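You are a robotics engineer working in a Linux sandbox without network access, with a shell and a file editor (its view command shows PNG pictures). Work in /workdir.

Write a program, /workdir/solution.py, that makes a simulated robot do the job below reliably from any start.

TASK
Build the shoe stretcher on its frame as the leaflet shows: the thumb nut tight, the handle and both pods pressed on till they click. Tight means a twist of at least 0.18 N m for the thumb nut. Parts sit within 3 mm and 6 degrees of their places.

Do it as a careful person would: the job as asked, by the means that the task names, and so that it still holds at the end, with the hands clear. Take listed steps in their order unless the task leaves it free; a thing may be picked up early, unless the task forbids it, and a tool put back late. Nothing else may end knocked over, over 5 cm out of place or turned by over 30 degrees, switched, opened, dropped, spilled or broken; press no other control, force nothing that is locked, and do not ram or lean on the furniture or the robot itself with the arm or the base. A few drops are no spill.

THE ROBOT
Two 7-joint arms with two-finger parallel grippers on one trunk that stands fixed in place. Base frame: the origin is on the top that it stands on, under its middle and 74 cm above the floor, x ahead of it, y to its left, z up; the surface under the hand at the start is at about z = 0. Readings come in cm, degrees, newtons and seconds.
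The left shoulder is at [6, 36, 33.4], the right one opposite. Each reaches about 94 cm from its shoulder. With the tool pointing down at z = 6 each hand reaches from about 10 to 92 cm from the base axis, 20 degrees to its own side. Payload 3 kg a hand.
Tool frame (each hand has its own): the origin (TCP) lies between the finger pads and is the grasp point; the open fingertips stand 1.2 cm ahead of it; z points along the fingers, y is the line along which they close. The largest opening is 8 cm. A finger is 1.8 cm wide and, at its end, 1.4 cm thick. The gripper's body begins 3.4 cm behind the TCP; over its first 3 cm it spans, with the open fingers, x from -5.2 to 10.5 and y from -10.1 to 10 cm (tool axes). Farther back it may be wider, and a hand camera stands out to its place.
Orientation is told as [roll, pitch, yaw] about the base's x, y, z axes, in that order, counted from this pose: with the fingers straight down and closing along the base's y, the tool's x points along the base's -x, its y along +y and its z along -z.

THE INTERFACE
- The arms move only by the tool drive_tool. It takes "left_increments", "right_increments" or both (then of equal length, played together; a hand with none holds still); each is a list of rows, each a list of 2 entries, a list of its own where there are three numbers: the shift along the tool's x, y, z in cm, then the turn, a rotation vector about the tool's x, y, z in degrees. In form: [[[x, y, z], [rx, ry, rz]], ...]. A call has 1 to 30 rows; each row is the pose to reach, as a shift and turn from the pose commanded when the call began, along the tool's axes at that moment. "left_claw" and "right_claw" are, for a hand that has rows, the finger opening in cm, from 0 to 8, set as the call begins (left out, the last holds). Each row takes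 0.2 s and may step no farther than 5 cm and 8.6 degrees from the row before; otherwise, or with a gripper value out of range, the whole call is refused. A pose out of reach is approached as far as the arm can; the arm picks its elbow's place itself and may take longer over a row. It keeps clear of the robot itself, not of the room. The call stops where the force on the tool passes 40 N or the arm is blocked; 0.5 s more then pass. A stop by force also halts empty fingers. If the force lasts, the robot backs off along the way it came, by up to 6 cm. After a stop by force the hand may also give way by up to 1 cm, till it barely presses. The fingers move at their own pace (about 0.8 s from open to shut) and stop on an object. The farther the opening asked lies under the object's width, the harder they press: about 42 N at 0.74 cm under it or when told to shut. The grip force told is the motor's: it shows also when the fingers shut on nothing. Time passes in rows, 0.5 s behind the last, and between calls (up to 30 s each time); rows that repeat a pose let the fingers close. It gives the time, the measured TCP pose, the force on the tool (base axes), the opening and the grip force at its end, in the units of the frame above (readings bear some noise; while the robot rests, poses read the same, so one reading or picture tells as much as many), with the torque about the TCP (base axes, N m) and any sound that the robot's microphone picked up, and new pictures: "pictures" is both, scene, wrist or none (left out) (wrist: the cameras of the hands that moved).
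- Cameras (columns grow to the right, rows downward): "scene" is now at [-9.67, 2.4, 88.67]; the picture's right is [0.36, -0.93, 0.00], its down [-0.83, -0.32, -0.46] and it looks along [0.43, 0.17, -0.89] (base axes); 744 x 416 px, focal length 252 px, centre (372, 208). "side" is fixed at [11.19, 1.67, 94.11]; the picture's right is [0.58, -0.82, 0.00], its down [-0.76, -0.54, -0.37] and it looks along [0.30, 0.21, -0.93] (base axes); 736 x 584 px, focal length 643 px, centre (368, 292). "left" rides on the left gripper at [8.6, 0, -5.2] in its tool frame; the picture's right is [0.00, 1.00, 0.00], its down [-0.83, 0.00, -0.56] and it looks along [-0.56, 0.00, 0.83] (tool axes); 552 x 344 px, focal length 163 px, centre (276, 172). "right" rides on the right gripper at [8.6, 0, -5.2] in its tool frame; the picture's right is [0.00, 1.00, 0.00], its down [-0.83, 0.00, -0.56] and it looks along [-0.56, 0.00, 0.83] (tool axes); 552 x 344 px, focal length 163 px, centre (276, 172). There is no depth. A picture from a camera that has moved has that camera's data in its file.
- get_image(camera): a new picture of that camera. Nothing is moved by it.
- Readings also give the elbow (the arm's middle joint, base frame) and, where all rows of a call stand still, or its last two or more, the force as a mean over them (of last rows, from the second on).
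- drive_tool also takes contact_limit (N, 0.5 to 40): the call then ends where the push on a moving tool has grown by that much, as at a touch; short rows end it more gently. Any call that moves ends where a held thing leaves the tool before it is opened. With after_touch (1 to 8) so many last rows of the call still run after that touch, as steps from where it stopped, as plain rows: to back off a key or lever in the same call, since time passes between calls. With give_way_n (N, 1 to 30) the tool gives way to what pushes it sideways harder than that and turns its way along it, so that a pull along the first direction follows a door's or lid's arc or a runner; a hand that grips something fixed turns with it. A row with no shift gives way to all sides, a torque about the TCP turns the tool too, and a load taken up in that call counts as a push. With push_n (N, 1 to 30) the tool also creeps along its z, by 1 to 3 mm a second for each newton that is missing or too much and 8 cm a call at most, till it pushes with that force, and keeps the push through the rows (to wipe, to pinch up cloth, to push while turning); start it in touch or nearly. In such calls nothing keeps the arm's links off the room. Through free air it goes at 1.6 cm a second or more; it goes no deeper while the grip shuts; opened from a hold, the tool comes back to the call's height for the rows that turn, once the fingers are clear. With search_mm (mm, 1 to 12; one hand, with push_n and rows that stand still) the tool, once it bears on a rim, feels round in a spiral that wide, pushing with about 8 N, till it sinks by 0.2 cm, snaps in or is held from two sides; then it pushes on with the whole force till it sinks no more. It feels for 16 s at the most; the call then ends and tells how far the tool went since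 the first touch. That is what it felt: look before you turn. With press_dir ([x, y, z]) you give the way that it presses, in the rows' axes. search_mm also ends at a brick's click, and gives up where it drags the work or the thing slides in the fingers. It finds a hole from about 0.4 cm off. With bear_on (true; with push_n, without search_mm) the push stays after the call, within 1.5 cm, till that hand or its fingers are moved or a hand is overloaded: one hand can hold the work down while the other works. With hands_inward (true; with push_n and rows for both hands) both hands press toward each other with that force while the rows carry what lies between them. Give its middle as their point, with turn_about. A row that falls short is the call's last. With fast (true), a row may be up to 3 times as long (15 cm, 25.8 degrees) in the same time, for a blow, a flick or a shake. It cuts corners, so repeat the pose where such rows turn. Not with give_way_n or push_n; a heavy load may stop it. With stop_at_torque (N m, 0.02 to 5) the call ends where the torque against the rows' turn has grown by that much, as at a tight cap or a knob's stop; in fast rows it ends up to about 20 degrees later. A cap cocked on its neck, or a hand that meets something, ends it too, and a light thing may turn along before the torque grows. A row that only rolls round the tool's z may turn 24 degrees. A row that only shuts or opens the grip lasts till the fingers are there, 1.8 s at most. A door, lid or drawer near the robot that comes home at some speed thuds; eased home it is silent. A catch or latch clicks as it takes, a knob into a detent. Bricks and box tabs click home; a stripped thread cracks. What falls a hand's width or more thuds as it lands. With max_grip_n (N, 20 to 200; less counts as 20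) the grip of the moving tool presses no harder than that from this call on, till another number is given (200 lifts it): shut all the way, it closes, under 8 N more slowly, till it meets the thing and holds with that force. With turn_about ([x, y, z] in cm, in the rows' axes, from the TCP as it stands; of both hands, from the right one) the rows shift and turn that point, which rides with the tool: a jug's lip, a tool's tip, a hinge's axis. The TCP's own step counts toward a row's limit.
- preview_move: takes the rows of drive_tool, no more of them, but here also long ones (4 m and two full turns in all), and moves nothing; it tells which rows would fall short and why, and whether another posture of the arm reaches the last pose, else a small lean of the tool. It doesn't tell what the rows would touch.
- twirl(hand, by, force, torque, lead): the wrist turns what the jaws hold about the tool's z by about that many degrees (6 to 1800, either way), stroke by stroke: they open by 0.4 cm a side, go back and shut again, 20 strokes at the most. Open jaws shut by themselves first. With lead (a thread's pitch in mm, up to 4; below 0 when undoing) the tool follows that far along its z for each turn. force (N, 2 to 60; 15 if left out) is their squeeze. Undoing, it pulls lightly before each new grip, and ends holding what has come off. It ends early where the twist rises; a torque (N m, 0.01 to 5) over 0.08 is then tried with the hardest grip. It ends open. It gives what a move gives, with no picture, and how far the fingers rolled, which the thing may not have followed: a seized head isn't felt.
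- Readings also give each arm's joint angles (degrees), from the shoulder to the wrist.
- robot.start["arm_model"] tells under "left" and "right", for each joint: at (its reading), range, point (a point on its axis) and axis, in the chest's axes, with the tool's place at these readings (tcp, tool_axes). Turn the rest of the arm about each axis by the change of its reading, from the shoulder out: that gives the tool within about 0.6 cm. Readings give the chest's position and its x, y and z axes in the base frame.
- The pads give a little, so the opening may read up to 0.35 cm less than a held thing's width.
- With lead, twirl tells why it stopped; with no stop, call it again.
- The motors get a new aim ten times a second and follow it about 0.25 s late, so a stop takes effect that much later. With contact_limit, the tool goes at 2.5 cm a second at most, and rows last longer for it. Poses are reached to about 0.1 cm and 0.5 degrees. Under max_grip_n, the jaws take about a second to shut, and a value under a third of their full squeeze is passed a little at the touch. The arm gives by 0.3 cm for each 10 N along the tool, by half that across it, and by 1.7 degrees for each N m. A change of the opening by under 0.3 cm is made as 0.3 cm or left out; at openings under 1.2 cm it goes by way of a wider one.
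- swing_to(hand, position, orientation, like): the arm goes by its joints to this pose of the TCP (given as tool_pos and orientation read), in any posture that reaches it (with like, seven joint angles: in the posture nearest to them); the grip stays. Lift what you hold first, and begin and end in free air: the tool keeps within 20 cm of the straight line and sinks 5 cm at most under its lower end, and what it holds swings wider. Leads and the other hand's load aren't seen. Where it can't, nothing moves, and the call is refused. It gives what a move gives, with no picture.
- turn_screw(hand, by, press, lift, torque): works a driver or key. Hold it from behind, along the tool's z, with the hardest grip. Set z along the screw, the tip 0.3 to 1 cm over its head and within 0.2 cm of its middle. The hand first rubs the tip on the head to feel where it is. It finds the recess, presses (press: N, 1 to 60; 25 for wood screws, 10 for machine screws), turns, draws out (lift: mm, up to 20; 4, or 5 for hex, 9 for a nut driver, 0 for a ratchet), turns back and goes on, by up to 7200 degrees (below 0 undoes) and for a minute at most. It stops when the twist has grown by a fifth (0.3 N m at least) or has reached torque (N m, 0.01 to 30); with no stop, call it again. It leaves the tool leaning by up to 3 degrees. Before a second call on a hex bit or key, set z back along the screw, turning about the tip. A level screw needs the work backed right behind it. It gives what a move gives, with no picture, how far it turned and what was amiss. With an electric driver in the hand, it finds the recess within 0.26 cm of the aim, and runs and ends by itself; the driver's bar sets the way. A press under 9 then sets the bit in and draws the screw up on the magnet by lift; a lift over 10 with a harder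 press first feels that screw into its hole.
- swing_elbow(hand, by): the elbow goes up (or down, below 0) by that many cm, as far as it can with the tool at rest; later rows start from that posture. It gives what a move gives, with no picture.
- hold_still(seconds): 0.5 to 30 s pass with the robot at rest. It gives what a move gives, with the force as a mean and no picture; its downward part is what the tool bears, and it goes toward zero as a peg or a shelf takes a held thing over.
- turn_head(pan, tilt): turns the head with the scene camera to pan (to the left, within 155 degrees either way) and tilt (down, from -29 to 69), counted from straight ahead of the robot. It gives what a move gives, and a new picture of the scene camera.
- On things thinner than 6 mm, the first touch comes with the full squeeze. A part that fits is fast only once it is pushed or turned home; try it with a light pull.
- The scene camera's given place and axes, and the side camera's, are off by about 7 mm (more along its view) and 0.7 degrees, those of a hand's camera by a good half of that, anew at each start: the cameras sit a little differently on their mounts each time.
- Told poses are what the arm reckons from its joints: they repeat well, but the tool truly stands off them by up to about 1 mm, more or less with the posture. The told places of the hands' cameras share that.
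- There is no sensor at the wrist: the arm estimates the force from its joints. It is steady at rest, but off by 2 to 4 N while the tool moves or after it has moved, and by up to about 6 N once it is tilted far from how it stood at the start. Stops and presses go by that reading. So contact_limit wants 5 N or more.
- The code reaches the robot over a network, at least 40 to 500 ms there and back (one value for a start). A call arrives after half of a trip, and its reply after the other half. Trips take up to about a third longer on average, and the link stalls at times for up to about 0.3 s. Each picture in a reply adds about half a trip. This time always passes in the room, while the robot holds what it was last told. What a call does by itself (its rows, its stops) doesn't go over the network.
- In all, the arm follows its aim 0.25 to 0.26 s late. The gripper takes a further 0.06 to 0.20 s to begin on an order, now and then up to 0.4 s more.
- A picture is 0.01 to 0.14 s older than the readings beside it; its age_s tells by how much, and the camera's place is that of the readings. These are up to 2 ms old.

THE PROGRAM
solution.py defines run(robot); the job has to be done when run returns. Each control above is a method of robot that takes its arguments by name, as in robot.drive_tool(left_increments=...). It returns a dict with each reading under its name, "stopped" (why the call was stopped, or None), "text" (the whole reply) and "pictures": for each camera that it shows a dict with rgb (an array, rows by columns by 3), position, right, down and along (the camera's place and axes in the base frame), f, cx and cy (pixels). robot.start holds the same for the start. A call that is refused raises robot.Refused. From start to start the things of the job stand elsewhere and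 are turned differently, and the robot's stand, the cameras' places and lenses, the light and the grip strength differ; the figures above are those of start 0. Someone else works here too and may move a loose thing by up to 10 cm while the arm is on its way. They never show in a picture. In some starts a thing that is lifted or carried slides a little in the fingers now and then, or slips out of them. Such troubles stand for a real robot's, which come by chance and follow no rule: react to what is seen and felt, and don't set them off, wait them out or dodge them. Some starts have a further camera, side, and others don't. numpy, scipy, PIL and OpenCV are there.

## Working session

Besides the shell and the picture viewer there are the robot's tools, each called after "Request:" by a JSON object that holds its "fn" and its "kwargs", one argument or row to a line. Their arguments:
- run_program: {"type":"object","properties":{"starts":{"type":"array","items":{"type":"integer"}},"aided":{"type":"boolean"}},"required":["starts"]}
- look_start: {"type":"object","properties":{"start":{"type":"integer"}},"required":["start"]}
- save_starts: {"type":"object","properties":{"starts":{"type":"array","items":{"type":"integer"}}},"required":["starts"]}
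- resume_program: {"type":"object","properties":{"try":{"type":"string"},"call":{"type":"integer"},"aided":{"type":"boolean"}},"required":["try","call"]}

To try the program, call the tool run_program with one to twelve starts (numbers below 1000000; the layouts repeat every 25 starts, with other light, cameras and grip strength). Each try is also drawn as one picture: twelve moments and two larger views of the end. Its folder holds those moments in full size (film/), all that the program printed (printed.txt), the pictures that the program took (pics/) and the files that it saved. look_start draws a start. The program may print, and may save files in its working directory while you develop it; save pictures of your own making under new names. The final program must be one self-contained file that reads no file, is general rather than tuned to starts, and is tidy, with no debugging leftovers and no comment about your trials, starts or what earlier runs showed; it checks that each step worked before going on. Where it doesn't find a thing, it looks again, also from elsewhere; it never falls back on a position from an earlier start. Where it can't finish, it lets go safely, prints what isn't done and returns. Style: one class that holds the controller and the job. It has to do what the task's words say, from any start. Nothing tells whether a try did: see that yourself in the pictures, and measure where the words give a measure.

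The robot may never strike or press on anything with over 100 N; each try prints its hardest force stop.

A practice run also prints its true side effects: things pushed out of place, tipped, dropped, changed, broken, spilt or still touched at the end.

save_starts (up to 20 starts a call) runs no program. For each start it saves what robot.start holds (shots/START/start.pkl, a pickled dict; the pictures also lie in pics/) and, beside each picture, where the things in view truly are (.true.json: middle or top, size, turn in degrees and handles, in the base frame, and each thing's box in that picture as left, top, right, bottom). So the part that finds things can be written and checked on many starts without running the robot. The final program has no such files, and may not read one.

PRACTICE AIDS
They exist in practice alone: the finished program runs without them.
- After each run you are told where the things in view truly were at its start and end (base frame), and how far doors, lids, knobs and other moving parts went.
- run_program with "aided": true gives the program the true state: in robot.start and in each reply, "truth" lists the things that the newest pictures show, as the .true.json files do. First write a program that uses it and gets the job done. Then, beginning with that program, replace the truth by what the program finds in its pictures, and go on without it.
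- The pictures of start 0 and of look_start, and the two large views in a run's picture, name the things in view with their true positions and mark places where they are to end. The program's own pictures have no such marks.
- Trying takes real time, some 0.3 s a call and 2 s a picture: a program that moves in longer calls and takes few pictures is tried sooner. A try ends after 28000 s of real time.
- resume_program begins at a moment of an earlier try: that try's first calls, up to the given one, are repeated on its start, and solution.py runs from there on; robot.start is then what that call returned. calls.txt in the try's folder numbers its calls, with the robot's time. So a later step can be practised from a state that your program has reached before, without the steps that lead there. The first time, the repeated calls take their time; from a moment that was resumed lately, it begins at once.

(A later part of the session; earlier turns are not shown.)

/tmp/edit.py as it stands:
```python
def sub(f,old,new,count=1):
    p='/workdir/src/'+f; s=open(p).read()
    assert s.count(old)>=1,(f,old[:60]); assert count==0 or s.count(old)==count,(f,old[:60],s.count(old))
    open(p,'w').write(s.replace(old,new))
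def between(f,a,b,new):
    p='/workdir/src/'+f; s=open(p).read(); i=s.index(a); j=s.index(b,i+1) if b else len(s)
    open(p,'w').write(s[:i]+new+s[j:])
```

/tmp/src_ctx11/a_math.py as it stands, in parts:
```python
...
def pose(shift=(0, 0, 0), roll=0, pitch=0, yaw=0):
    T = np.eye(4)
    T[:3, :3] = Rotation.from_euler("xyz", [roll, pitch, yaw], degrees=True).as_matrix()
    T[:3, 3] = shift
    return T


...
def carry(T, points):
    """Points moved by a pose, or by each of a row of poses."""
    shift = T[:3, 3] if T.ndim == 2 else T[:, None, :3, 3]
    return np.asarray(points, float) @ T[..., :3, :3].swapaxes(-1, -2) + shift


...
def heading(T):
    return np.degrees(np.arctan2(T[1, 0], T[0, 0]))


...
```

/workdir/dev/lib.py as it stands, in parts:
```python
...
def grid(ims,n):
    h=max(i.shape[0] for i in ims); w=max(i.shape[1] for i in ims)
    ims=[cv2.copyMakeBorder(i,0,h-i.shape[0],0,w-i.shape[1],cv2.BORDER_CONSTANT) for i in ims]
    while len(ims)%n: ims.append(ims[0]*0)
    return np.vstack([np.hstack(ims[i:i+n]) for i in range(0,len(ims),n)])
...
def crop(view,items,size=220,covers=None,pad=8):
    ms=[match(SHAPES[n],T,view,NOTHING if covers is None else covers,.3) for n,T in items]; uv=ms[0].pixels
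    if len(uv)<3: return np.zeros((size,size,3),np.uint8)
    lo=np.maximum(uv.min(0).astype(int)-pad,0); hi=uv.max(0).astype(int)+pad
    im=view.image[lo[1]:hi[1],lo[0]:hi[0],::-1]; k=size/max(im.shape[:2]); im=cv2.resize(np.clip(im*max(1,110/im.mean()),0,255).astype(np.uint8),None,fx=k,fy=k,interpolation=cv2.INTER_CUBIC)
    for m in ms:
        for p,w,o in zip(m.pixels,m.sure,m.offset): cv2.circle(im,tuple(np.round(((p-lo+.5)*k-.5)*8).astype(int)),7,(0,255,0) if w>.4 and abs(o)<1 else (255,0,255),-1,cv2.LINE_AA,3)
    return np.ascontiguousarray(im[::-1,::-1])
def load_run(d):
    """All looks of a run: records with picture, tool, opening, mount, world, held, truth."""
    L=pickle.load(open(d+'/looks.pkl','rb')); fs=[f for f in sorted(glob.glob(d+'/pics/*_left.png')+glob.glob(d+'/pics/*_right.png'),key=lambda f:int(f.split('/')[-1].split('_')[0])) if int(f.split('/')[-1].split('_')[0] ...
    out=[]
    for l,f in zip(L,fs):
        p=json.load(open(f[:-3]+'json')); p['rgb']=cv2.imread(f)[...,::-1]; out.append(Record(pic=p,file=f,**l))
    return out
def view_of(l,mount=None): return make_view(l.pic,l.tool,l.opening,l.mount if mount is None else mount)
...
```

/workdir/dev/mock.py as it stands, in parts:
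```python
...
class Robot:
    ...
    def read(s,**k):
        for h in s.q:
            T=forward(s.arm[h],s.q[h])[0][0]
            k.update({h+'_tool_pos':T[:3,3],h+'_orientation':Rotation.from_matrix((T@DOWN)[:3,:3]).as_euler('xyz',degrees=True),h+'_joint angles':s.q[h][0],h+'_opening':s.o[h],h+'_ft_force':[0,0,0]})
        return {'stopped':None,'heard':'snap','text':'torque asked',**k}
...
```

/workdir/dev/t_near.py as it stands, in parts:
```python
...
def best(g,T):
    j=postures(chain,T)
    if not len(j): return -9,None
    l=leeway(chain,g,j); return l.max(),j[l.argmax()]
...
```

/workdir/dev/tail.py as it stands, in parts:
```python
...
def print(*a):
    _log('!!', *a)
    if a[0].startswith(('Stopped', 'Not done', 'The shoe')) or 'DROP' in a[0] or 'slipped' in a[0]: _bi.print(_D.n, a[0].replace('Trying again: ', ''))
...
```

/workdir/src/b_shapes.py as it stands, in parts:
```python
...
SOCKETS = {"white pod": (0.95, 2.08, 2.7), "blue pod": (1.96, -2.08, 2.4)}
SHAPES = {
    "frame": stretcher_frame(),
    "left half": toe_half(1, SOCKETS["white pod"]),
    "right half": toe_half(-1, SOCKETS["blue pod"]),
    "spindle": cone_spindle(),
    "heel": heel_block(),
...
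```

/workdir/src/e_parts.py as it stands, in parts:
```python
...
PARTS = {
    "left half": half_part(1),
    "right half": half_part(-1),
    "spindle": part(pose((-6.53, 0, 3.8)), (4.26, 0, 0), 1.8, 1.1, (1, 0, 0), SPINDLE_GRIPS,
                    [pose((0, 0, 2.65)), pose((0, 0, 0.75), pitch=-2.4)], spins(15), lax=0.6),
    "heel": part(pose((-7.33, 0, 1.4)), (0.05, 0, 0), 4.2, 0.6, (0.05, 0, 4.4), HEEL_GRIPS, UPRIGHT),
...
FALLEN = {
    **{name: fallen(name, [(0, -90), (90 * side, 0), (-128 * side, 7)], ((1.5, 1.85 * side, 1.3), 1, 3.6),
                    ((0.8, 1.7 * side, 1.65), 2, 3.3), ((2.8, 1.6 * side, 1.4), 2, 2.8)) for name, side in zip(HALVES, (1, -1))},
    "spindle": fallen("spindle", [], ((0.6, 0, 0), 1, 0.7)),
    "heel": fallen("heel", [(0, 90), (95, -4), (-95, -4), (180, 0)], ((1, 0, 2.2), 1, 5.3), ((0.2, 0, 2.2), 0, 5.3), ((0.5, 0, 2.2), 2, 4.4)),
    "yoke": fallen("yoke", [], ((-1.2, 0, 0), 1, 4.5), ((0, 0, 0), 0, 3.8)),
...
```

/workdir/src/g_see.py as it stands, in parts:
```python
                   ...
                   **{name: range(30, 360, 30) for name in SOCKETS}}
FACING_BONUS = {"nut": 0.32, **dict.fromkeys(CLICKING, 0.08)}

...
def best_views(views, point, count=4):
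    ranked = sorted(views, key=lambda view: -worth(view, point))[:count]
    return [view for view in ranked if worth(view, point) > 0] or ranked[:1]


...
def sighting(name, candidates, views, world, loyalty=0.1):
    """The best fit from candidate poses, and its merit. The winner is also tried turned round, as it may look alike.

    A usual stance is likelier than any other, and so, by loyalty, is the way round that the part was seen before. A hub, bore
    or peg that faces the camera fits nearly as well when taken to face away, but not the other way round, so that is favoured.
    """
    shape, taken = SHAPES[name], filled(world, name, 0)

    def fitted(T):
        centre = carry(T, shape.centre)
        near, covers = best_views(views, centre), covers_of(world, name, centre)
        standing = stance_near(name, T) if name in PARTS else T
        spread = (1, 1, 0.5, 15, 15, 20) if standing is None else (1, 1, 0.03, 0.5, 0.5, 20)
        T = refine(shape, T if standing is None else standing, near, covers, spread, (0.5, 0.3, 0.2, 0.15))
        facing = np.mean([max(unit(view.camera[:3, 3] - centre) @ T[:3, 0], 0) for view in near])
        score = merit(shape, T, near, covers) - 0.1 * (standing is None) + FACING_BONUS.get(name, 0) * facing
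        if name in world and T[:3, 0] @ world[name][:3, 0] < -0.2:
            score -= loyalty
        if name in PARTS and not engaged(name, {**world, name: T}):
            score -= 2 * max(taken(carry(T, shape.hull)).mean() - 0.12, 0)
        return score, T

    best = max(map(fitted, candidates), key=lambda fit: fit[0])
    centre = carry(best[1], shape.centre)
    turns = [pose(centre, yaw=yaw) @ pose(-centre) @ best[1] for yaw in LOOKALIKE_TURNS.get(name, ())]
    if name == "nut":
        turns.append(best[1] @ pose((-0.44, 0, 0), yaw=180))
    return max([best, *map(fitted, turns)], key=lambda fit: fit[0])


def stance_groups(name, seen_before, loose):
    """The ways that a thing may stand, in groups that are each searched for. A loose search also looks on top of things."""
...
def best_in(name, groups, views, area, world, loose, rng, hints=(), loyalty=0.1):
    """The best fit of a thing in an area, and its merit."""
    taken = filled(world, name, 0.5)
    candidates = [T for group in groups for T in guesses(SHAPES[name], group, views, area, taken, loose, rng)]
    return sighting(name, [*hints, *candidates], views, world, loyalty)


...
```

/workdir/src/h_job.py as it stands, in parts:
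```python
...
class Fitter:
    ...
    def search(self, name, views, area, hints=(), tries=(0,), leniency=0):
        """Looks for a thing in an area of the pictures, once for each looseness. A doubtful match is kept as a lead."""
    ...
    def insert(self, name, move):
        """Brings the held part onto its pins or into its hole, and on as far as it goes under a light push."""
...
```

```bash
cd /workdir; cat dev/lib.py; cat dev/dig.sh; cat dev/lint.py | head -40
```

```text
import sys,pickle,glob,time,json
import numpy as np,cv2
sys.path.insert(0,'/workdir/dev')
for _f in sorted(glob.glob('/workdir/src/[a-y]_*.py')):
    exec(compile(open(_f).read(),_f,'exec'),globals())
np.set_printoptions(precision=2,suppress=True,linewidth=200)
TN={'left toe half':'left half','right toe half':'right half','heel block':'heel','cone spindle':'spindle','knurled wheel':'wheel','yoke plate':'yoke','thumb nut':'nut','stretcher handle':'handle','white bunion pod':'white pod','blue bunion pod':'blue pod','stretcher frame':'frame'}
def true_pose(n,t):
    c,y=t['centre'],t['yaw']
    if n=='frame': return pose((c[0],c[1],0),yaw=y)
    if 'half' in n: return pose(c,yaw=y)@pose((0,-1.9 if n[0]=='l' else 1.9,-2.2))
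    if n=='heel': return pose(c,yaw=y)@pose((-.07,0,-2.2))
    if n=='yoke': return pose(c,yaw=y)
    if n=='nut': return pose(c,pitch=90)
    return pose(c,yaw=y+180)
def truths(V):
    out={}
    for p,d,T in V:
        for t in (T['things'] if isinstance(T,dict) else T):
            if t['name'] in TN: out[TN[t['name']]]=true_pose(TN[t['name']],t)
    return out
def grid(ims,n):
    h=max(i.shape[0] for i in ims); w=max(i.shape[1] for i in ims)
    ims=[cv2.copyMakeBorder(i,0,h-i.shape[0],0,w-i.shape[1],cv2.BORDER_CONSTANT) for i in ims]
    while len(ims)%n: ims.append(ims[0]*0)
    return np.vstack([np.hstack(ims[i:i+n]) for i in range(0,len(ims),n)])
def load_survey(f):
    V,start,scene=pickle.load(open(f,'rb'))
    tools=[tool_pose(d['left_tool_pos'],*d['left_orientation']) for p,d,t in V]
    mount=inv(tools[0])@camera_pose(V[0][0])
    return [make_view(p,T,d['left_opening'],mount) for (p,d,t),T in zip(V,tools)],mount,truths(V)
def crop(view,items,size=220,covers=None,pad=8):
    ms=[match(SHAPES[n],T,view,NOTHING if covers is None else covers,.3) for n,T in items]; uv=ms[0].pixels
    if len(uv)<3: return np.zeros((size,size,3),np.uint8)
    lo=np.maximum(uv.min(0).astype(int)-pad,0); hi=uv.max(0).astype(int)+pad
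    im=view.image[lo[1]:hi[1],lo[0]:hi[0],::-1]; k=size/max(im.shape[:2]); im=cv2.resize(np.clip(im*max(1,110/im.mean()),0,255).astype(np.uint8),None,fx=k,fy=k,interpolation=cv2.INTER_CUBIC)
    for m in ms:
        for p,w,o in zip(m.pixels,m.sure,m.offset): cv2.circle(im,tuple(np.round(((p-lo+.5)*k-.5)*8).astype(int)),7,(0,255,0) if w>.4 and abs(o)<1 else (255,0,255),-1,cv2.LINE_AA,3)
    return np.ascontiguousarray(im[::-1,::-1])
def load_run(d):
    """All looks of a run: records with picture, tool, opening, mount, world, held, truth."""
    L=pickle.load(open(d+'/looks.pkl','rb')); fs=[f for f in sorted(glob.glob(d+'/pics/*_left.png')+glob.glob(d+'/pics/*_right.png'),key=lambda f:int(f.split('/')[-1].split('_')[0])) if int(f.split('/')[-1].split('_')[0])]
    out=[]
    for l,f in zip(L,fs):
        p=json.load(open(f[:-3]+'json')); p['rgb']=cv2.imread(f)[...,::-1]; out.append(Record(pic=p,file=f,**l))
    return out
def view_of(l,mount=None): return make_view(l.pic,l.tool,l.opening,l.mount if mount is None else mount)
def surveys():
    for f in sorted(glob.glob('/workdir/runs/019*/survey.pkl')):
        v,m,t=load_survey(f); yield f.split('/')[3],v,m,t
    for d in sorted(glob.glob('/workdir/runs/020*')):
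        L=load_run(d)[:10]; t={}
        for l in L: t.update({n:true_pose(n,x) for n,x in l.truth.items() if n in TN.values()})
        yield d.split('/')[3],[view_of(l) for l in L],L[0].mount,t
#!/bin/bash
# dig.sh NNN : digest of a run
cd /workdir
for r in runs/$1_*; do echo "== ${r#runs/}" $(grep -h '!!' $r/log.txt | sed -e 's/ *[0-9]* !! /:/; s/Trying again: //; s/does not lie where it seemed to/moved/; s/slipped out of the fingers/slip/; s/The shoe.*//; s/[Tt]he //g' | tr '\n' ' ') $(grep -h 'END' $r/log.txt | sed 's/.*END//') "| tw" $(grep " twirl" $r/log.txt | tail -n +4 | sed -e "s/.*\[[0-9.]*, [0-9.]*, \([0-9.]*\)\] \[.*F .* o \([0-9.]*\) q [-0-9 ]*/\1 /; s/STOP the twist at the wrist rose to the torque asked for/TQ/; s/STOP it turns too hard, or the strokes slip, at about/HARD/; s/{'fingers rolled': '//; s/.0', 'strokes': '/:/; s/'.*//")
grep -h "passed its limit\|blocked\|leant\|REFUSED\|out of reach\|crack\|thud" $r/log.txt | sed -e 's/ q [-0-9 ]*//; s/stopped in row/r/; s/the force on the tool passed its limit at//; s/(the readings.*//; s/  */ /g' | cut -c1-190 | head -3; done
"""Undefined names and unused definitions in a file."""
import ast,builtins,sys,re
src=open(sys.argv[1]).read(); tree=ast.parse(src)
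defined=set(dir(builtins))
for n in ast.walk(tree):
    if isinstance(n,(ast.FunctionDef,ast.ClassDef)): defined.add(n.name)
    elif isinstance(n,ast.arg): defined.add(n.arg)
    elif isinstance(n,ast.Name) and not isinstance(n.ctx,ast.Load): defined.add(n.id)
    elif isinstance(n,ast.alias): defined.add((n.asname or n.name).split('.')[0])
    elif isinstance(n,ast.ExceptHandler) and n.name: defined.add(n.name)
print('undefined',{n.id for n in ast.walk(tree) if isinstance(n,ast.Name) and n.id not in defined})
top=[n.name for n in ast.walk(tree) if isinstance(n,ast.FunctionDef)]+[t.id for n in tree.body if isinstance(n,ast.Assign) for t in n.targets if isinstance(t,ast.Name)]
print('unused',[t for t in top if len(re.findall(r'\b'+t+r'\b',src))<2])
attrs=set(re.findall(r'self\.(\w+)',src)); have=set(top)|{n.attr for n in ast.walk(tree) if isinstance(n,ast.Attribute) and isinstance(n.ctx,ast.Store)}
print('self?',attrs-have)
```

```bash
cd /workdir; grep -H "SEE \(white\|blue\) pod" runs/03[3-9]*/log.txt | python3 -c "
import sys,re
for l in sys.stdin:
    m=re.search(r'runs/(\S+)/log.txt: *(\d+) .*SEE (\w+) pod (\S+) \[(.*?)\] hd (\S+) up \[(.*?)\] (\d+)',l)
    up=[float(x) for x in m.group(7).split()]
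    if abs(up[0])>0.25 and float(m.group(4))>1.5: print(m.group(1),m.group(2),m.group(3),m.group(4),m.group(5),up[0],m.group(8))
" | head -90
```

```text
033_start200 384 blue 2.32 23.56 15.29  1.11 1.0 2
033_start200 387 blue 2.25 23.77 15.23  0.96 1.0 1
033_start200 389 blue 2.29 23.57 15.26  1.18 1.0 1
033_start200 400 blue 1.70 23.5  15.38  1.08 1.0 1
033_start200 400 blue 1.66 23.46 15.29  1.14 1.0 1
033_start201 370 blue 2.19 22.31  5.44  0.85 0.76 2
033_start201 377 blue 2.12 22.1   5.42  0.93 0.72 1
033_start201 377 blue 2.11 22.13  5.41  0.92 0.72 1
033_start201 384 blue 2.12 22.35  5.42  0.94 0.74 1
033_start202 484 blue 2.17 26.65 -6.86  1.07 0.73 2
033_start202 486 blue 2.25 26.79 -6.8   0.87 1.0 1
033_start202 486 blue 2.29 26.76 -6.8   0.89 1.0 1
033_start202 494 blue 2.32 26.66 -6.83  1.28 1.0 1
033_start202 494 blue 2.35 26.66 -6.84  1.26 1.0 1
033_start202 510 blue 2.13 24.93 -8.22  0.91 0.84 2
033_start202 512 blue 1.95 24.98 -8.26  0.64 0.82 1
033_start204 411 blue 2.26 19.95  2.13  0.84 0.49 1
033_start204 421 blue 2.28 20.07  2.05  0.81 0.46 1
033_start204 421 blue 2.28 20.07  2.05  0.81 0.46 1
033_start205 35 blue 1.99 36.66 31.77  0.94 0.94 13
033_start211 342 white 2.20 21.02 -0.91  1.18 0.99 2
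033_start211 344 white 2.24 21.01 -0.89  1.35 1.0 1
033_start211 344 white 2.25 21.01 -0.88  1.28 1.0 1
033_start211 425 blue 2.16 44.12 -7.22  0.88 0.83 2
033_start211 436 blue 2.09 44.11 -7.44  0.79 0.98 1
034_start300 36 blue 2.01 34.69 31.81  1.   0.71 1
034_start300 41 blue 2.05 34.6  32.12  0.95 0.84 1
034_start303 51 blue 2.15  40.32 -10.1    0.99 0.83 2
034_start303 271 blue 2.03  40.26 -10.14   0.98 0.93 1
034_start305 311 blue 2.09 42.31 33.98  0.92 0.8 2
034_start305 314 blue 1.96 42.27 34.    0.82 0.74 1
034_start311 416 blue 1.59 57.56 -1.83  6.07 0.55 3
034_start311 439 blue 1.97 54.41  3.37  0.93 0.9 1
034_start311 441 blue 1.96 54.43  3.3   1.   0.95 1
034_start311 444 blue 2.05 54.46  3.32  1.15 0.96 1
034_start311 450 blue 2.02 54.3   3.45  1.2  0.96 1
034_start311 467 blue 2.17 54.55 -3.37  1.03 0.7 2
034_start311 469 blue 1.60 54.49 -3.17  0.93 0.77 1
034_start311 483 blue 2.11 54.09 -8.68  0.92 0.76 2
034_start311 485 blue 2.00 54.06 -8.66  0.84 0.89 1
034_start311 498 blue 2.04  53.96 -14.54   0.88 0.81 2
034_start311 500 blue 1.96  53.97 -14.59   0.9  0.92 1
035_start313 63 white 1.65 54.76 36.03  1.08 0.85 12
035_start316 34 blue 1.58 49.74 44.73  0.73 0.72 13
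035_start316 34 blue 1.58 49.66 44.72  0.77 0.71 13
035_start316 34 blue 1.55 49.62 44.69  0.8  0.65 13
035_start316 43 blue 1.91 49.86 44.75  1.09 0.95 2
035_start316 325 blue 2.11 49.87 44.84  0.84 0.97 1
035_start317 37 white 1.61 41.15 27.06  0.93 0.96 13
035_start320 35 blue 1.69 49.4  55.05  1.   0.81 13
035_start320 35 blue 1.67 49.39 55.04  0.96 0.77 13
035_start320 48 blue 1.88 49.5  55.13  0.81 0.93 2
035_start320 261 blue 2.06 49.52 55.01  0.78 0.99 1
037_start413 63 white 1.57 54.73 36.13  0.83 0.91 12
037_start413 63 white 1.57 54.73 36.11  0.83 0.95 12
037_start420 35 blue 1.82 49.7  54.98  0.5  0.74 13
037_start420 275 blue 2.13 49.36 55.05  0.59 0.72 1
037_start420 275 blue 2.17 49.36 55.04  0.57 0.75 1
037_start420 278 blue 2.02 49.54 55.12  0.81 0.62 1
037_start420 278 blue 2.03 49.07 55.12  1.16 0.7 1
037_start420 280 blue 2.03 49.53 55.13  0.91 0.73 1
038_start403 51 blue 2.12 40.33 -9.81  0.96 0.84 2
038_start403 286 blue 1.96 40.49 -9.84  0.81 0.8 1
038_start403 311 blue 1.81 33.97  1.36  3.93 -1.0 2
038_start403 332 blue 1.95 34.12  1.48  3.94 -1.0 2
038_start403 336 blue 2.15 34.12  1.5   3.99 -1.0 2
038_start403 357 blue 2.23 34.21  1.57  3.99 -1.0 2
038_start403 362 blue 2.08 34.25  1.49  3.93 -1.0 2
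038_start403 383 blue 1.75 34.2   1.52  3.98 -1.0 2
038_start403 387 blue 1.71 34.15  1.52  3.94 -1.0 2
038_start403 408 blue 1.91 34.2   1.51  4.   -1.0 2
038_start403 412 blue 2.19 34.18  1.6   3.91 -1.0 2
038_start403 433 blue 2.21 34.14  1.61  4.03 -1.0 2
038_start403 438 blue 2.07 34.21  1.53  3.95 -1.0 2
038_start403 459 blue 1.80 34.16  1.49  3.88 -1.0 2
038_start403 463 blue 1.75 34.16  1.54  3.97 -1.0 2
038_start403 484 blue 1.94 34.15  1.58  3.96 -1.0 2
039_start403 51 blue 2.15 40.29 -9.87  0.94 0.91 2
039_start513 32 white 1.70 54.52 36.17  1.17 0.79 13
039_start513 32 blue 2.03 61.63 37.93  1.08 0.67 13
039_start513 262 white 1.60 54.84 36.08  1.17 0.83 1
039_start513 315 blue 1.74 61.94 37.95  1.17 0.84 2
039_start513 326 blue 1.75 61.87 38.    1.07 0.81 2
039_start513 337 blue 1.79 61.9  37.97  1.05 0.82 2
039_start513 347 blue 1.68 61.91 37.99  1.11 0.81 2
039_start513 350 blue 1.89 61.86 37.85  0.79 -0.97 3
039_start513 352 blue 1.62 61.8  38.29  0.99 -0.96 1
039_start520 240 white 1.84 14.79 58.77  0.98 0.77 1
039_start520 242 white 1.94 14.84 58.85  0.8  0.96 1
```

```bash
cd /workdir; export OMP_NUM_THREADS=1; cat > dev/t_tip.py <<'EOF'
exec(open('/workdir/dev/lib.py').read())
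cases=[('033_start200',387,'blue',(23.6,15.3)),('033_start200',389,'blue',(23.6,15.3)),('033_start201',377,'blue',(22.2,5.4)),('033_start202',486,'blue',(26.7,-6.8)),('033_start202',494,'blue',(26.7,-6.8)),('033_start204',421,'blue',(20,2.1)),('033_start211',344,'white',(21,-.9)),('033_start211',436,'blue',(44.1,-7.4)),
('034_start300',36,'blue',(34.7,31.9)),('034_start303',271,'blue',(40.3,-10.1)),('034_start305',314,'blue',(42.3,34)),('034_start311',441,'blue',(54.4,3.3)),('034_start311',485,'blue',(54.1,-8.7)),('035_start316',325,'blue',(49.9,44.8)),('035_start320',261,'blue',(49.5,55)),('037_start420',275,'blue',(49.4,55)),('038_start403',286,'blue',(40.4,-9.8)),('039_start513',262,'white',(54.8,36.1)),('039_start520',240,'white',(14.8,58.8)),('039_start520',242,'white',(14.8,58.8))]
rng=np.random.default_rng(0); ims=[]
for run,n,c,p in cases:
    name=c+' pod'; L=[l for l in load_run('/workdir/runs/'+run) if l.n==n][0]; v=view_of(L); w={k:T for k,T in L.world.items() if k!=name}
    p=np.r_[p,0.8]; out=[]
    for groups in ([PARTS[name].stances],[np.array([T]) for T in FALLEN[name].poses]):
        s,T=best_in(name,groups,[v],(p-3,p+3),w,0,rng); out.append((s,T))
    print(run,n,c,' | '.join('%.2f up %.2f'%(s,T[2,0]) for s,T in out),flush=True)
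    ims.append(crop(v,[(name,out[1][1])],180,pad=10))
cv2.imwrite('/workdir/pics/tip.png',grid(ims,7))
EOF
python dev/t_tip.py
```

```text
033_start200 387 blue 2.25 up 0.00 | 2.25 up 1.00
033_start200 389 blue 1.96 up -0.00 | 2.29 up 1.00
033_start201 377 blue 2.19 up 0.00 | 2.12 up 0.73
033_start202 486 blue 2.22 up 0.00 | 2.29 up 1.00
033_start202 494 blue 1.84 up 0.00 | 2.34 up 1.00
033_start204 421 blue 1.99 up 0.00 | 2.09 up 0.71
033_start211 344 white 1.78 up -0.00 | 2.24 up 1.00
033_start211 436 blue 2.37 up -0.00 | 2.17 up 0.99
034_start300 36 blue 1.99 up 0.00 | 2.02 up 0.71
034_start303 271 blue 2.45 up -0.00 | 2.07 up 1.00
034_start305 314 blue 2.37 up -0.00 | 2.09 up 0.69
034_start311 441 blue 2.27 up -0.00 | 2.02 up 0.99
034_start311 485 blue 2.36 up -0.00 | 2.03 up 0.99
035_start316 325 blue 2.36 up 0.00 | 2.10 up 0.98
035_start320 261 blue 2.42 up 0.00 | 2.10 up 1.00
037_start420 275 blue 1.91 up -0.00 | 2.25 up 0.73
038_start403 286 blue 2.33 up -0.00 | 2.08 up 0.51
039_start513 262 white 1.97 up -0.00 | 1.71 up 0.96
039_start520 240 white 1.90 up 0.00 | 1.83 up 0.85
039_start520 242 white 2.39 up -0.00 | 1.96 up 1.00
```

View /workdir/pics/tip.png

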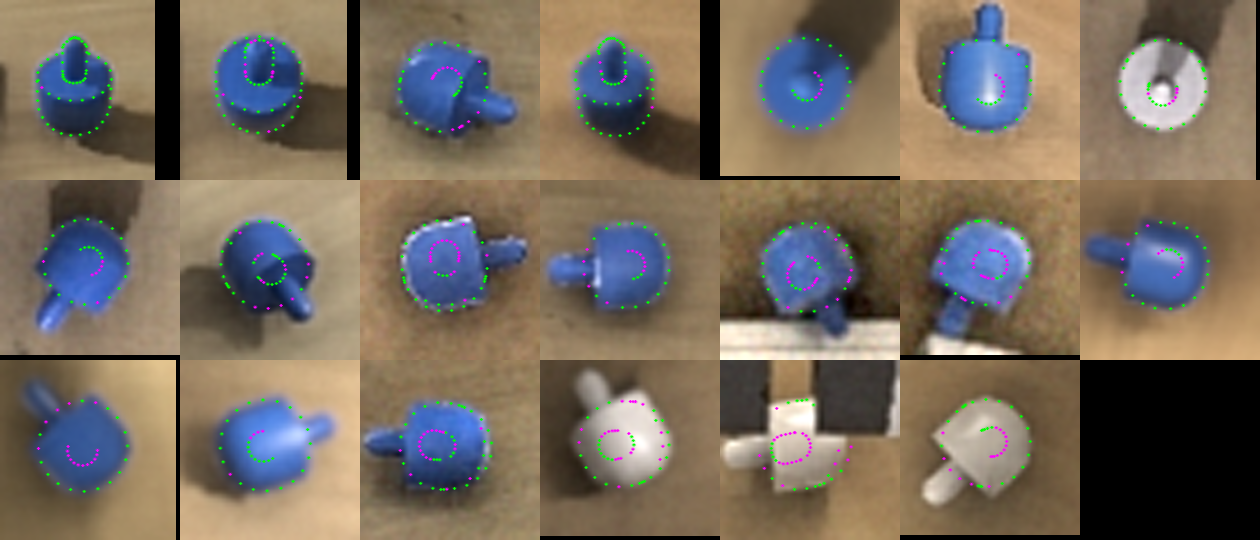

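```bash
cd /workdir; export OMP_NUM_THREADS=1; cat src/d_vision.py | sed -n 1,323p
```

```text
# ---------------------------------------------------------------- pictures

PALM_ROW = 286
NOTHING = np.zeros((0, 3, 3))

# Ranges of brightness, warmth (red against blue) and purple (both against green), as logarithms against the table top.
PAINTS = {
    "wood": [(-2, 2), (0.07, 0.42), (-0.12, 0.08)],
    "steel": [(-0.9, 2), (-0.6, -0.17), (0, 0.25)],
    "white": [(-0.35, 2), (-0.5, -0.12), (0, 0.2)],
    "black": [(-3, -0.05), (-0.7, -0.2), (0.02, 0.28)],
    "brass": [(-2, 2), (0.2, 1.5), (-1, -0.14)],
    "blue": [(-2, 2), (-2, -0.62), (0.1, 0.6)],
    "red": [(-3, 1), (0.1, 2), (0.4, 2)],
}


def camera_pose(picture):
    T = pose(picture["position"])
    T[:3, :3] = Rotation.from_matrix(np.transpose([picture[k] for k in ("right", "down", "along")])).as_matrix()
    return T


def project(view, points):
    local = (points - view.camera[:3, 3]) @ view.camera[:3, :3]
    return view.centre + view.f * local[..., :2] / np.maximum(local[..., 2:], 1)


def sample(image, pixels, method=cv2.INTER_LINEAR):
    """Values at any array of pixels; zero outside of the picture."""
    flat = pixels.reshape(-1, 2).astype(np.float32)
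    rows = np.resize(flat, (len(flat) // 256 + 1, 256, 2))
    values = cv2.remap(image, rows, None, method).reshape(-1, *image.shape[2:])
    return values[:len(flat)].reshape(pixels.shape[:-1] + image.shape[2:])


def fingers(opening):
    """The two fingers as solids in the tool frame."""
    levels = ((1.15, 0.9, 0, 1.6), (-0.6, 0.95, 0, 1.7), (-2.4, 1.1, 0.7, 2.9), (-3.4, 1.1, 0.7, 2.9))
    return [np.array([box(-x, x, side * (opening / 2 + inner), side * (opening / 2 + outer), z, z)[0]
                      for z, x, inner, outer in levels]) for side in (-1, 1)]


def tints(image):
    red, green, blue = cv2.split(np.log(cv2.GaussianBlur(image, (0, 0), 0.8) + 12))
    light = (red + green + blue) / 3
    tint = cv2.merge([light, red - blue + 0.12 * light, red + blue - 2 * green])
    middle = tint[:215:4, 60:-60:4].reshape(-1, 3)
    low, high = np.percentile(middle[:, 1], [40, 80])
    return tint - np.median(middle[(middle[:, 1] >= low) & (middle[:, 1] <= high)], 0)


def ridges(tint):
    """For each pixel, how clearly an edge runs near it, as a vector of the doubled angle of its normal."""
    dx, dy = (cv2.Sobel(tint, -1, *order, scale=1 / 8) * np.float32([1, 1.5, 1.5]) for order in ((1, 0), (0, 1)))
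    doubled = np.dstack([(dx * dx - dy * dy).sum(2), (2 * dx * dy).sum(2)])
    return cv2.GaussianBlur(doubled / (norm(doubled, axis=2, keepdims=True) + 0.04 ** 2), (0, 0), 1.3)


def paint_map(view, paint):
    """For each pixel, how well it fits a paint and whether it is free. Washed-out pixels tell nothing about the pale paints."""
    if paint not in view.paints:
        low, high = np.float32(PAINTS[paint]).T
        inside = np.minimum(view.tint - low, high - view.tint) / np.float32([0.5, 0.1, 0.08])
        fits = np.clip(inside + 0.5, 0, 1).prod(2)
        if paint not in ("black", "blue", "red"):
            fits = np.maximum(fits, np.clip((view.image.max(2) - 238) / 25, 0, 0.5))
        view.paints[paint] = np.dstack([fits * view.free, view.free])
    return view.paints[paint]


def make_view(picture, tool, opening, mount):
    image = picture["rgb"].astype(np.float32)
    solids = [carry(tool, rings) for rings in fingers(opening)]
    view = Record(image=image, tint=tints(image), paints={}, tool=tool, camera=tool @ mount, f=picture["f"],
                  centre=np.array([picture["cx"], picture["cy"]]) - 0.5,
                  fingers=np.concatenate([faces(rings)[0] for rings in solids]))
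    free = np.zeros(image.shape[:2], np.uint8)
    free[:PALM_ROW] = 1
    for rings in solids:
        cv2.fillConvexPoly(free, cv2.convexHull(project(view, rings.reshape(-1, 3)).astype(np.int32)), 0)
    view.free = cv2.erode(free, np.ones((5, 5), np.uint8)).astype(np.float32)
    view.ridges = np.dstack([ridges(view.tint) * view.free[..., None], view.free])
    return view


def worth(view, points):
    """How much a picture tells about points: nothing where they are covered or far off."""
    distance = norm(points - view.camera[:3, 3], axis=-1)
    return sample(view.free, project(view, points)) * np.clip((58 - distance) / 40, 0, 1) ** 2


# ---------------------------------------------------------------- measuring a pose

def drawn(edges, eye):
    """Which edge samples show as an outline or a crease, from one eye or from rows of them (the thing's axes)."""
    eye = np.float32(np.insert(eye, 3, 1, axis=-1) / norm(eye - edges.point.mean(0), axis=-1, keepdims=True))
    left, right = eye @ edges.left, eye @ edges.right
    return (left * right < 0) | (np.minimum(left, right) > edges.least)


def hidden(eye, points, triangles, slack):
    """Which points lie more than slack behind a triangle."""
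    corners = (triangles - eye).astype(np.float32)
    normal = np.cross(corners[:, 1] - corners[:, 0], corners[:, 2] - corners[:, 0])
    depth = (normal * corners[:, 0]).sum(1)
    corners, normal, depth = corners[depth < 0], normal[depth < 0], depth[depth < 0]
    ray = points - eye
    ray = (ray * (1 - slack / norm(ray, axis=1))[:, None]).astype(np.float32)
    hit = ray @ normal.T < depth
    for i in range(3):
        hit &= ray @ np.cross(corners[:, i], corners[:, i - 2]).T < 0
    return hit.any(1)


def edge_near(view, pixels, normal, reach):
    """How far along the normals the likeliest edges lie, each within its reach, and their contrast."""
    steps = np.arange(-reach.max(initial=2) - 1, reach.max(initial=2) + 1.01, 0.5)
    beside = normal[:, ::-1] * (1, -1) * np.array([-0.8, 0, 0.8])[:, None, None]
    profile = sample(view.image, (pixels + beside)[:, :, None] + steps[:, None] * normal[:, None], cv2.INTER_CUBIC).mean(0)
    change = profile[:, 2:] - profile[:, :-2]
    slope = np.sqrt((change ** 2).mean(2) + 4 * change.var(2))
    peak = (slope[:, 1:-1] >= slope[:, :-2]) & (slope[:, 1:-1] > slope[:, 2:])
    peak &= np.abs(steps[2:-2]) <= reach[:, None]
    merit = peak * np.sqrt(slope[:, 1:-1]) * np.exp(-0.5 * (steps[2:-2] / (0.8 * reach[:, None])) ** 2)
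    best, rows = merit.argmax(1), np.arange(len(pixels))
    before, top, after = (slope[rows, best + k] for k in range(3))
    offset = steps[best + 2] + 0.5 * np.clip(0.5 * (before - after) / (before - 2 * top + after - 1e-9), -0.5, 0.5)
    return offset, peak.any(1) * top / (profile.mean((1, 2)) + 25)


def match(shape, T, view, covers, reach):
    """Pairs a thing's edges with those of a picture; reach is in cm at the thing."""
    edges, eye = shape.fine, view.camera[:3, 3]
    index = np.flatnonzero(drawn(edges, carry(inv(T), eye)))
    points = carry(T, edges.point[index])
    pixels = project(view, points)
    depth = (points - eye) @ view.camera[:3, 2]
    tangent = (project(view, points + 0.05 * edges.tangent[index] @ T[:3, :3].T) - pixels) / 0.05
    length = norm(tangent, axis=1) * edges.length[index]
    keep = (pixels > 5).all(1) & (pixels < (view.image.shape[1] - 6, PALM_ROW)).all(1) & (depth > 2) & (length > 0.3)
    keep[keep] = ~hidden(eye, points[keep], carry(T, shape.triangles), np.where(edges.is_rim[index[keep]], 1.3, 0.25))
    corners = project(view, covers)
    covers = covers[(corners.max(1) > pixels.min(0, initial=999)).all(1) & (corners.min(1) < pixels.max(0, initial=0)).all(1)]
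    keep[keep] = ~hidden(eye, points[keep], np.concatenate([view.fingers, covers]), 0.15)
    points, pixels, depth, normal = points[keep], pixels[keep], depth[keep], unit(tangent[keep])[:, ::-1] * (1, -1)
    span = np.round(np.clip(reach * view.f / np.maximum(depth, 5), 2, 16))
    offset, contrast = edge_near(view, pixels, normal, span)
    slope = np.c_[view.f * normal, -(normal * (pixels - view.centre)).sum(1)] / depth[:, None]
    return Record(points=points, pixels=pixels, slope=slope @ view.camera[:3, :3].T, offset=offset,
                  length=np.minimum(length[keep], 4) / 4, sure=np.minimum(contrast / 0.09, 1) ** 2,
                  tolerance=span / 4)


def joined(matches):
    return Record(**{key: np.concatenate([vars(m)[key] for m in matches]) for key in vars(matches[0])})


def rates(found, frame):
    """Pixels that matched edges move for each cm and degree of a step in the given frame."""
    slope = found.slope @ frame[:3, :3]
    return np.c_[slope, np.radians(np.cross(carry(inv(frame), found.points), slope))]


def best_step(J, found, pull, spread):
    """Robust least squares with a prior that lies at pull."""
    step = np.zeros(len(spread))
    for power in (1, 1, 1, 2, 2, 2):
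        weight = found.length * found.sure / (1 + ((found.offset - J @ step) / found.tolerance) ** 2) ** power
        step = np.linalg.solve((J.T * weight) @ J + np.diag(spread ** -2.0), (J.T * weight) @ found.offset + pull / spread ** 2)
    return step


def correction(things, views, spread, reaches, pivot):
    """The motion that fits things (shape, pose, covers) to the pictures. Spread: its likely size in the axes of the pivot."""
    total = np.eye(4)
    for reach in reaches:
        motion = pivot @ total @ inv(pivot)
        found = joined([match(shape, motion @ T, view, covers, reach) for (shape, T, covers), view in product(things, views)])
        total = nudge(best_step(rates(found, pivot), found, -step_of(total), np.array(spread, float))) @ total
    return pivot @ total @ inv(pivot)


def refine(shape, T, views, covers, spread, reaches, pivot=None):
    pivot = pose(carry(T, shape.centre)) if pivot is None else pivot
    return correction([(shape, T, covers)], views, spread, reaches, pivot) @ T


def support(shape, T, views, covers):
    """The share of a thing's edges that the pictures bear out."""
    found = joined([match(shape, T, view, covers, 0.3) for view in views])
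    return (found.length * found.sure * np.exp(-found.offset ** 2 / 2)).sum() / (found.length.sum() + 1)


def adjust(frame, views, mount, told, reaches):
    """Fits the frame's pose and the camera's mount together; also tells how well they fit."""
    level = at_height(pose(frame[:3, 3], yaw=heading(frame)), 0)
    for reach in (*reaches, None):
        for view in views:
            view.camera = view.tool @ mount
        if reach is None:
            return support(SHAPES["frame"], frame, views, NOTHING), frame, mount
        matches = [match(SHAPES["frame"], frame, view, NOTHING, reach) for view in views]
        found = joined(matches)
        J = np.c_[rates(found, frame), -np.concatenate([rates(m, view.camera) for m, view in zip(matches, views)])]
        step = best_step(J, found, np.r_[step_of(inv(frame) @ level), step_of(inv(mount) @ told)],
                         np.array([3, 3, 0.02, 0.1, 0.1, 10, 0.4, 0.4, 0.6, 0.4, 0.4, 0.4]))
        frame, mount = frame @ nudge(step[:6]), mount @ nudge(step[6:])


# ---------------------------------------------------------------- finding a thing

def likeness(shape, poses, views):
    """How well the three best pictures of each of many poses show a thing there: shares for its edges and its paint."""
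    edges = shape.coarse
    weights = np.array([worth(view, poses[:, :3, :3] @ shape.centre + poses[:, :3, 3]) for view in views])
    weights *= weights >= np.sort(weights, 0)[-3:][0]
    sums = np.zeros((2 + 2 * len(shape.coats), len(poses)))
    for view, weight in zip(views, weights):
        rows = np.flatnonzero(weight)
        seen = (inv(view.camera) @ poses[rows])[:, :3].astype(np.float32)
        eye = -np.einsum("nji,nj->ni", seen[..., :3], seen[..., 3])

        def pixels(points, shown):
            points = np.c_[points, np.ones(len(points))].astype(np.float32)
            x, y, z = ((seen[:, axis] @ points.T).ravel()[shown] for axis in range(3))
            return np.stack([x, y], 1) * (view.f / np.maximum(z, 1))[:, None] + np.float32(view.centre)

        def add(slot, shown, count, values):
            sums[slot, rows] += weight[rows] * np.bincount(shown // count, values, len(rows))

        shown, count = np.flatnonzero(drawn(edges, eye)), len(edges.point)
        at = pixels(edges.point, shown)
        x, y = (pixels(edges.point + edges.tangent * edges.length[:, None] / 10, shown) - at).T
        length = np.hypot(x, y) + 1e-6
        across, diagonal, free = sample(view.ridges, at).T
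        add(0, shown, count, ((y * y - x * x) * across - 2 * x * y * diagonal) / length)
        add(1, shown, count, length * free)
        for k, (paint, (points, normals)) in enumerate(shape.coats.items(), 1):
            shown = np.flatnonzero(unit(eye - shape.centre) @ normals.T > 0.3)
            for slot, values in enumerate(sample(paint_map(view, paint), pixels(points, shown)).T):
                add(2 * k + slot, shown, len(points), values)
    shares = sums[::2] / (sums[1::2] + 0.1 * sums[1::2].max(1, keepdims=True) + 1e-6)
    return shares[0], shares[1:].mean(0)


def turned_about(poses, point, turns, shifts):
    """Rows of poses, each turned about a point of the thing and shifted, both in the base frame's axes."""
    moved = poses.copy()
    moved[:, :3, :3] = Rotation.from_rotvec(turns, degrees=True).as_matrix() @ poses[:, :3, :3]
    moved[:, :3, 3] += (poses[:, :3, :3] - moved[:, :3, :3]) @ point + shifts
    return moved


def leaders(poses, merit, count, cell):
    """The best poses, no two of them alike."""
    order = np.argsort(-merit)
    keys = np.round(np.c_[poses[:, :3, 3] / cell, 1.5 * poses[:, :3, 0]][order])
    return order[np.sort(np.unique(keys, axis=0, return_index=True)[1])[:count]]


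def promise(paint, size, places, views, taken):
    """For a grid of places, the chances of a thing being there: its paint stands out or, as in glare, shows among edges."""
    painted, busy, total = 0, 0, 0.05
    for view in views:
        weight, pixels = worth(view, places), project(view, places)
        painted += weight * sample(paint_map(view, paint), pixels)[..., 0]
        busy += weight * norm(sample(view.ridges, pixels)[..., :2], axis=2)
        total += weight
    painted, busy = painted / total, np.abs(cv2.blur(busy / total, (int(size) | 1,) * 2))
    cues = np.array([painted - cv2.blur(painted, (int(6 * size) | 1,) * 2), np.sqrt(busy * (painted + 0.05))])
    heats = np.maximum(cues * ~taken(places), 0.02).reshape(2, -1) ** 3
    return (heats / heats.sum(1, keepdims=True)).mean(0)


def guesses(shape, stances, views, area, taken, loose, rng):
    """Likely poses of a thing that stands in an area (two corners) as in one of the stances, give or take loose.

    taken tells which of some points lie inside other things.
    """
    def merits(poses):
        edges, paints = likeness(shape, poses, views)
        return edges + 0.3 * paints - taken(carry(poses, [shape.centre])[:, 0])

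    paint, (points, _) = list(shape.coats.items())[-1]
    core, size = points.mean(0), np.ptp(points, axis=0).max()
    spots = np.mgrid[area[0][0]:area[1][0]:0.4, area[0][1]:area[1][1]:0.4].transpose(1, 2, 0)
    heights = np.round(stances[:, 2, :3] @ core + stances[:, 2, 3], 1)
    poses = []
    for height in np.unique(heights):
        places = np.insert(spots, 2, height, axis=2)
        count = int(3000 * np.mean(heights == height) * (1 + loose)) + 1
        chosen = rng.choice(stances[heights == height], count)
        drawn_places = rng.choice(places.reshape(-1, 3), count, p=promise(paint, size, places, views, taken))
        shifts = drawn_places - chosen[:, :3, :3] @ core - chosen[:, :3, 3]
        poses.append(turned_about(chosen, core, np.outer(rng.uniform(-180, 180, count), (0, 0, 1)), shifts * (1, 1, 0)))
    poses = np.concatenate(poses)
    for scale in (1, 0.7, 0.5, 0.35, 0.25):
        best = leaders(poses, merits(poses), int(90 * scale ** 2 * (1 + loose)), 1.5)
        kept = np.repeat(poses[best], int(12 / scale), 0)
        noise = scale * rng.normal(size=(len(kept), 6)) * rng.uniform(0, 1.3, (len(kept), 1))
        turns = noise[:, 3:] * (loose, loose, 1) * np.minimum(90 / shape.radius, 40)
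        poses = turned_about(kept, core, turns, noise[:, :3] * (1, 1, loose) * (0.4 + 0.06 * shape.radius))
    return poses[leaders(poses, merits(poses), 4, 1.5)]


def calibrate(frame, views, told, rng):
    """The fit, the frame's pose and the camera's true mount, from pictures of the frame from several sides.

    The frame's place and heading and the shift of the mount are first searched for together.
    """
    shape, steps = SHAPES["frame"], np.zeros((1, 6))
    for scale in (1, 0.5, 0.3, 0.2, 0.12):
        steps = rng.choice(steps, int(3500 * scale)) + scale * rng.normal(size=(int(3500 * scale), 6)) * (0.6, 0.6, 0.6, 0.6, 0.6, 0.8)
        poses = turned_about(np.tile(frame, (len(steps), 1, 1)), shape.centre, np.outer(steps[:, 2], UP), steps[:, :3] * (1, 1, 0))
        fits = sum(likeness(shape, shifted(poses, -steps[:, 3:] @ view.camera[:3, :3].T), [view])[0] for view in views)
        best = np.argsort(-fits)[:int(40 * scale)]
        steps, poses = steps[best], poses[best]
    fits = [adjust(T, views, told @ pose(step[3:]), told, (0.4, 0.3, 0.2, 0.15)) for T, step in zip(poses, steps)]
    _, frame, mount = max(fits, key=lambda fit: fit[0])
    return adjust(frame, views, mount, told, (0.2, 0.15, 0.15))
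```

```bash
cd /workdir; grep -n "centre" src/b_shapes.py; python -c "
exec(open('/workdir/dev/lib.py').read())
print(SHAPES['blue pod'].centre,SHAPES['blue pod'].radius)"
```

```text
92:                  centre=(low + high) / 2, half=(high - low) / 2, radius=size / 2)
[0.01 0.   0.  ] 1.6132265804901678
```

```bash
cd /workdir; export OMP_NUM_THREADS=1; cat > dev/t_tip2.py <<'EOF'
exec(open('/workdir/dev/lib.py').read())
cases=[('033_start200',384,2,'blue',(23.6,15.3),1),('033_start200',387,1,'blue',(23.6,15.3),1),('033_start202',484,2,'blue',(26.7,-6.8),1),('033_start202',486,1,'blue',(26.7,-6.8),1),('033_start211',342,2,'white',(21,-.9),1),('033_start201',370,2,'blue',(22.2,5.4),0),('033_start204',421,1,'blue',(20,2.1),0),('033_start211',425,2,'blue',(44.1,-7.4),0),
('034_start300',36,1,'blue',(34.7,31.9),0),('034_start303',51,2,'blue',(40.3,-10.1),0),('034_start305',311,2,'blue',(42.3,34),0),('034_start311',467,2,'blue',(54.4,-3.3),0),('034_start311',483,2,'blue',(54.1,-8.7),0),('035_start316',43,2,'blue',(49.9,44.8),0),('035_start320',48,2,'blue',(49.5,55),0),('037_start420',35,13,'blue',(49.4,55),0),('037_start420',275,1,'blue',(49.4,55),0),('038_start403',51,2,'blue',(40.4,-9.8),0),('039_start513',32,13,'blue',(61.7,38),0),('039_start513',32,13,'white',(54.8,36.1),0),('039_start513',315,2,'blue',(61.7,38),0)]
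rng=np.random.default_rng(0); ims=[]
for run,n,k,c,p,tip in cases:
    name=c+' pod'; L=[l for l in load_run('/workdir/runs/'+run) if l.n<=n][-k:]
    M={l.hand:l.mount for l in load_run('/workdir/runs/'+run)[-1:]}
    for l in load_run('/workdir/runs/'+run): M[l.hand]=l.mount
    V=[view_of(l,M[l.hand]) for l in L]; w={k:T for k,T in L[-1].world.items() if k!=name}
    p=np.r_[p,0.8]; t=time.time()
    s,T=best_in(name,stance_groups(name,False,0),V,(p-3,p+3),w,0,rng)
    print(run,n,c,k,'tipped' if tip else 'flat','%.2f up %.2f hd %.0f'%(s,T[2,0],heading(T)),'%.1fs'%(time.time()-t),flush=True)
    ims.append(crop(best_views(V,p)[0],[(name,T)],180,pad=10))
cv2.imwrite('/workdir/pics/tip.png',grid(ims,7))
EOF
python dev/t_tip2.py > /tmp/tip_old.txt
python - <<'EOF'
import sys; sys.path.insert(0,'/tmp')
from edit import *
sub('g_see.py','''        turns.append(best[1] @ pose((-0.44, 0, 0), yaw=180))
''','''        turns.append(best[1] @ pose((-0.44, 0, 0), yaw=180))
    if name in SOCKETS:
        turns += [pose(carry(best[1], POD_HEAD), yaw=yaw) @ pose(-POD_HEAD) for yaw in range(0, 360, 30)]
''')
sub('g_see.py','''FACING_BONUS =''','''POD_HEAD = np.array([-0.4, 0, 0])
FACING_BONUS =''')
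EOF
python dev/t_tip2.py > /tmp/tip_new.txt; paste /tmp/tip_old.txt <(cut -d' ' -f6- /tmp/tip_new.txt)
```

```text
033_start200 384 blue 2 tipped 2.31 up 1.00 hd 78 2.9s	2.31 up 1.00 hd 78 3.5s
033_start200 387 blue 1 tipped 2.25 up 0.00 hd -11 2.5s	2.25 up 0.00 hd -11 2.1s
033_start202 484 blue 2 tipped 2.18 up 0.73 hd 12 2.6s	2.18 up 0.73 hd 12 2.6s
033_start202 486 blue 1 tipped 2.29 up 1.00 hd 156 1.9s	2.29 up 1.00 hd 156 1.7s
033_start211 342 white 2 tipped 2.20 up 0.99 hd 64 2.8s	2.20 up 0.99 hd 64 3.0s
033_start201 370 blue 2 flat 2.19 up 0.77 hd 7 3.1s	2.19 up 0.77 hd 7 3.6s
033_start204 421 blue 1 flat 2.13 up 0.51 hd -147 1.7s	2.13 up 0.51 hd -147 2.0s
033_start211 425 blue 2 flat 2.16 up 0.83 hd 100 2.7s	2.16 up 0.83 hd 100 3.4s
034_start300 36 blue 1 flat 2.00 up 0.00 hd -3 1.5s	2.00 up 0.00 hd -3 2.5s
034_start303 51 blue 2 flat 2.16 up 0.93 hd -47 3.1s	2.16 up 0.93 hd -47 3.6s
034_start305 311 blue 2 flat 2.03 up -0.00 hd 102 2.8s	2.03 up 0.00 hd 100 2.7s
034_start311 467 blue 2 flat 2.18 up 0.70 hd -54 2.7s	2.18 up 0.70 hd -54 3.5s
034_start311 483 blue 2 flat 2.12 up 0.76 hd -51 3.1s	2.12 up 0.76 hd -51 3.5s
035_start316 43 blue 2 flat 1.88 up 0.00 hd -180 2.5s	1.88 up 0.00 hd -180 3.3s
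035_start320 48 blue 2 flat 1.89 up 0.95 hd -103 2.1s	1.89 up 0.95 hd -103 2.6s
037_start420 35 blue 13 flat 1.80 up 0.74 hd -170 3.8s	1.80 up 0.74 hd -170 4.7s
037_start420 275 blue 1 flat 2.24 up 0.74 hd 4 1.4s	2.24 up 0.74 hd 4 2.0s
038_start403 51 blue 2 flat 2.13 up 0.84 hd -16 2.8s	2.13 up 0.84 hd -16 3.4s
039_start513 32 blue 13 flat 2.18 up 0.69 hd 172 2.7s	2.18 up 0.69 hd 172 3.7s
039_start513 32 white 13 flat 1.74 up -0.00 hd -166 3.7s	1.76 up -0.00 hd -171 5.0s
039_start513 315 blue 2 flat 1.73 up 0.85 hd 29 2.0s	1.73 up 0.85 hd 29 3.4s
```

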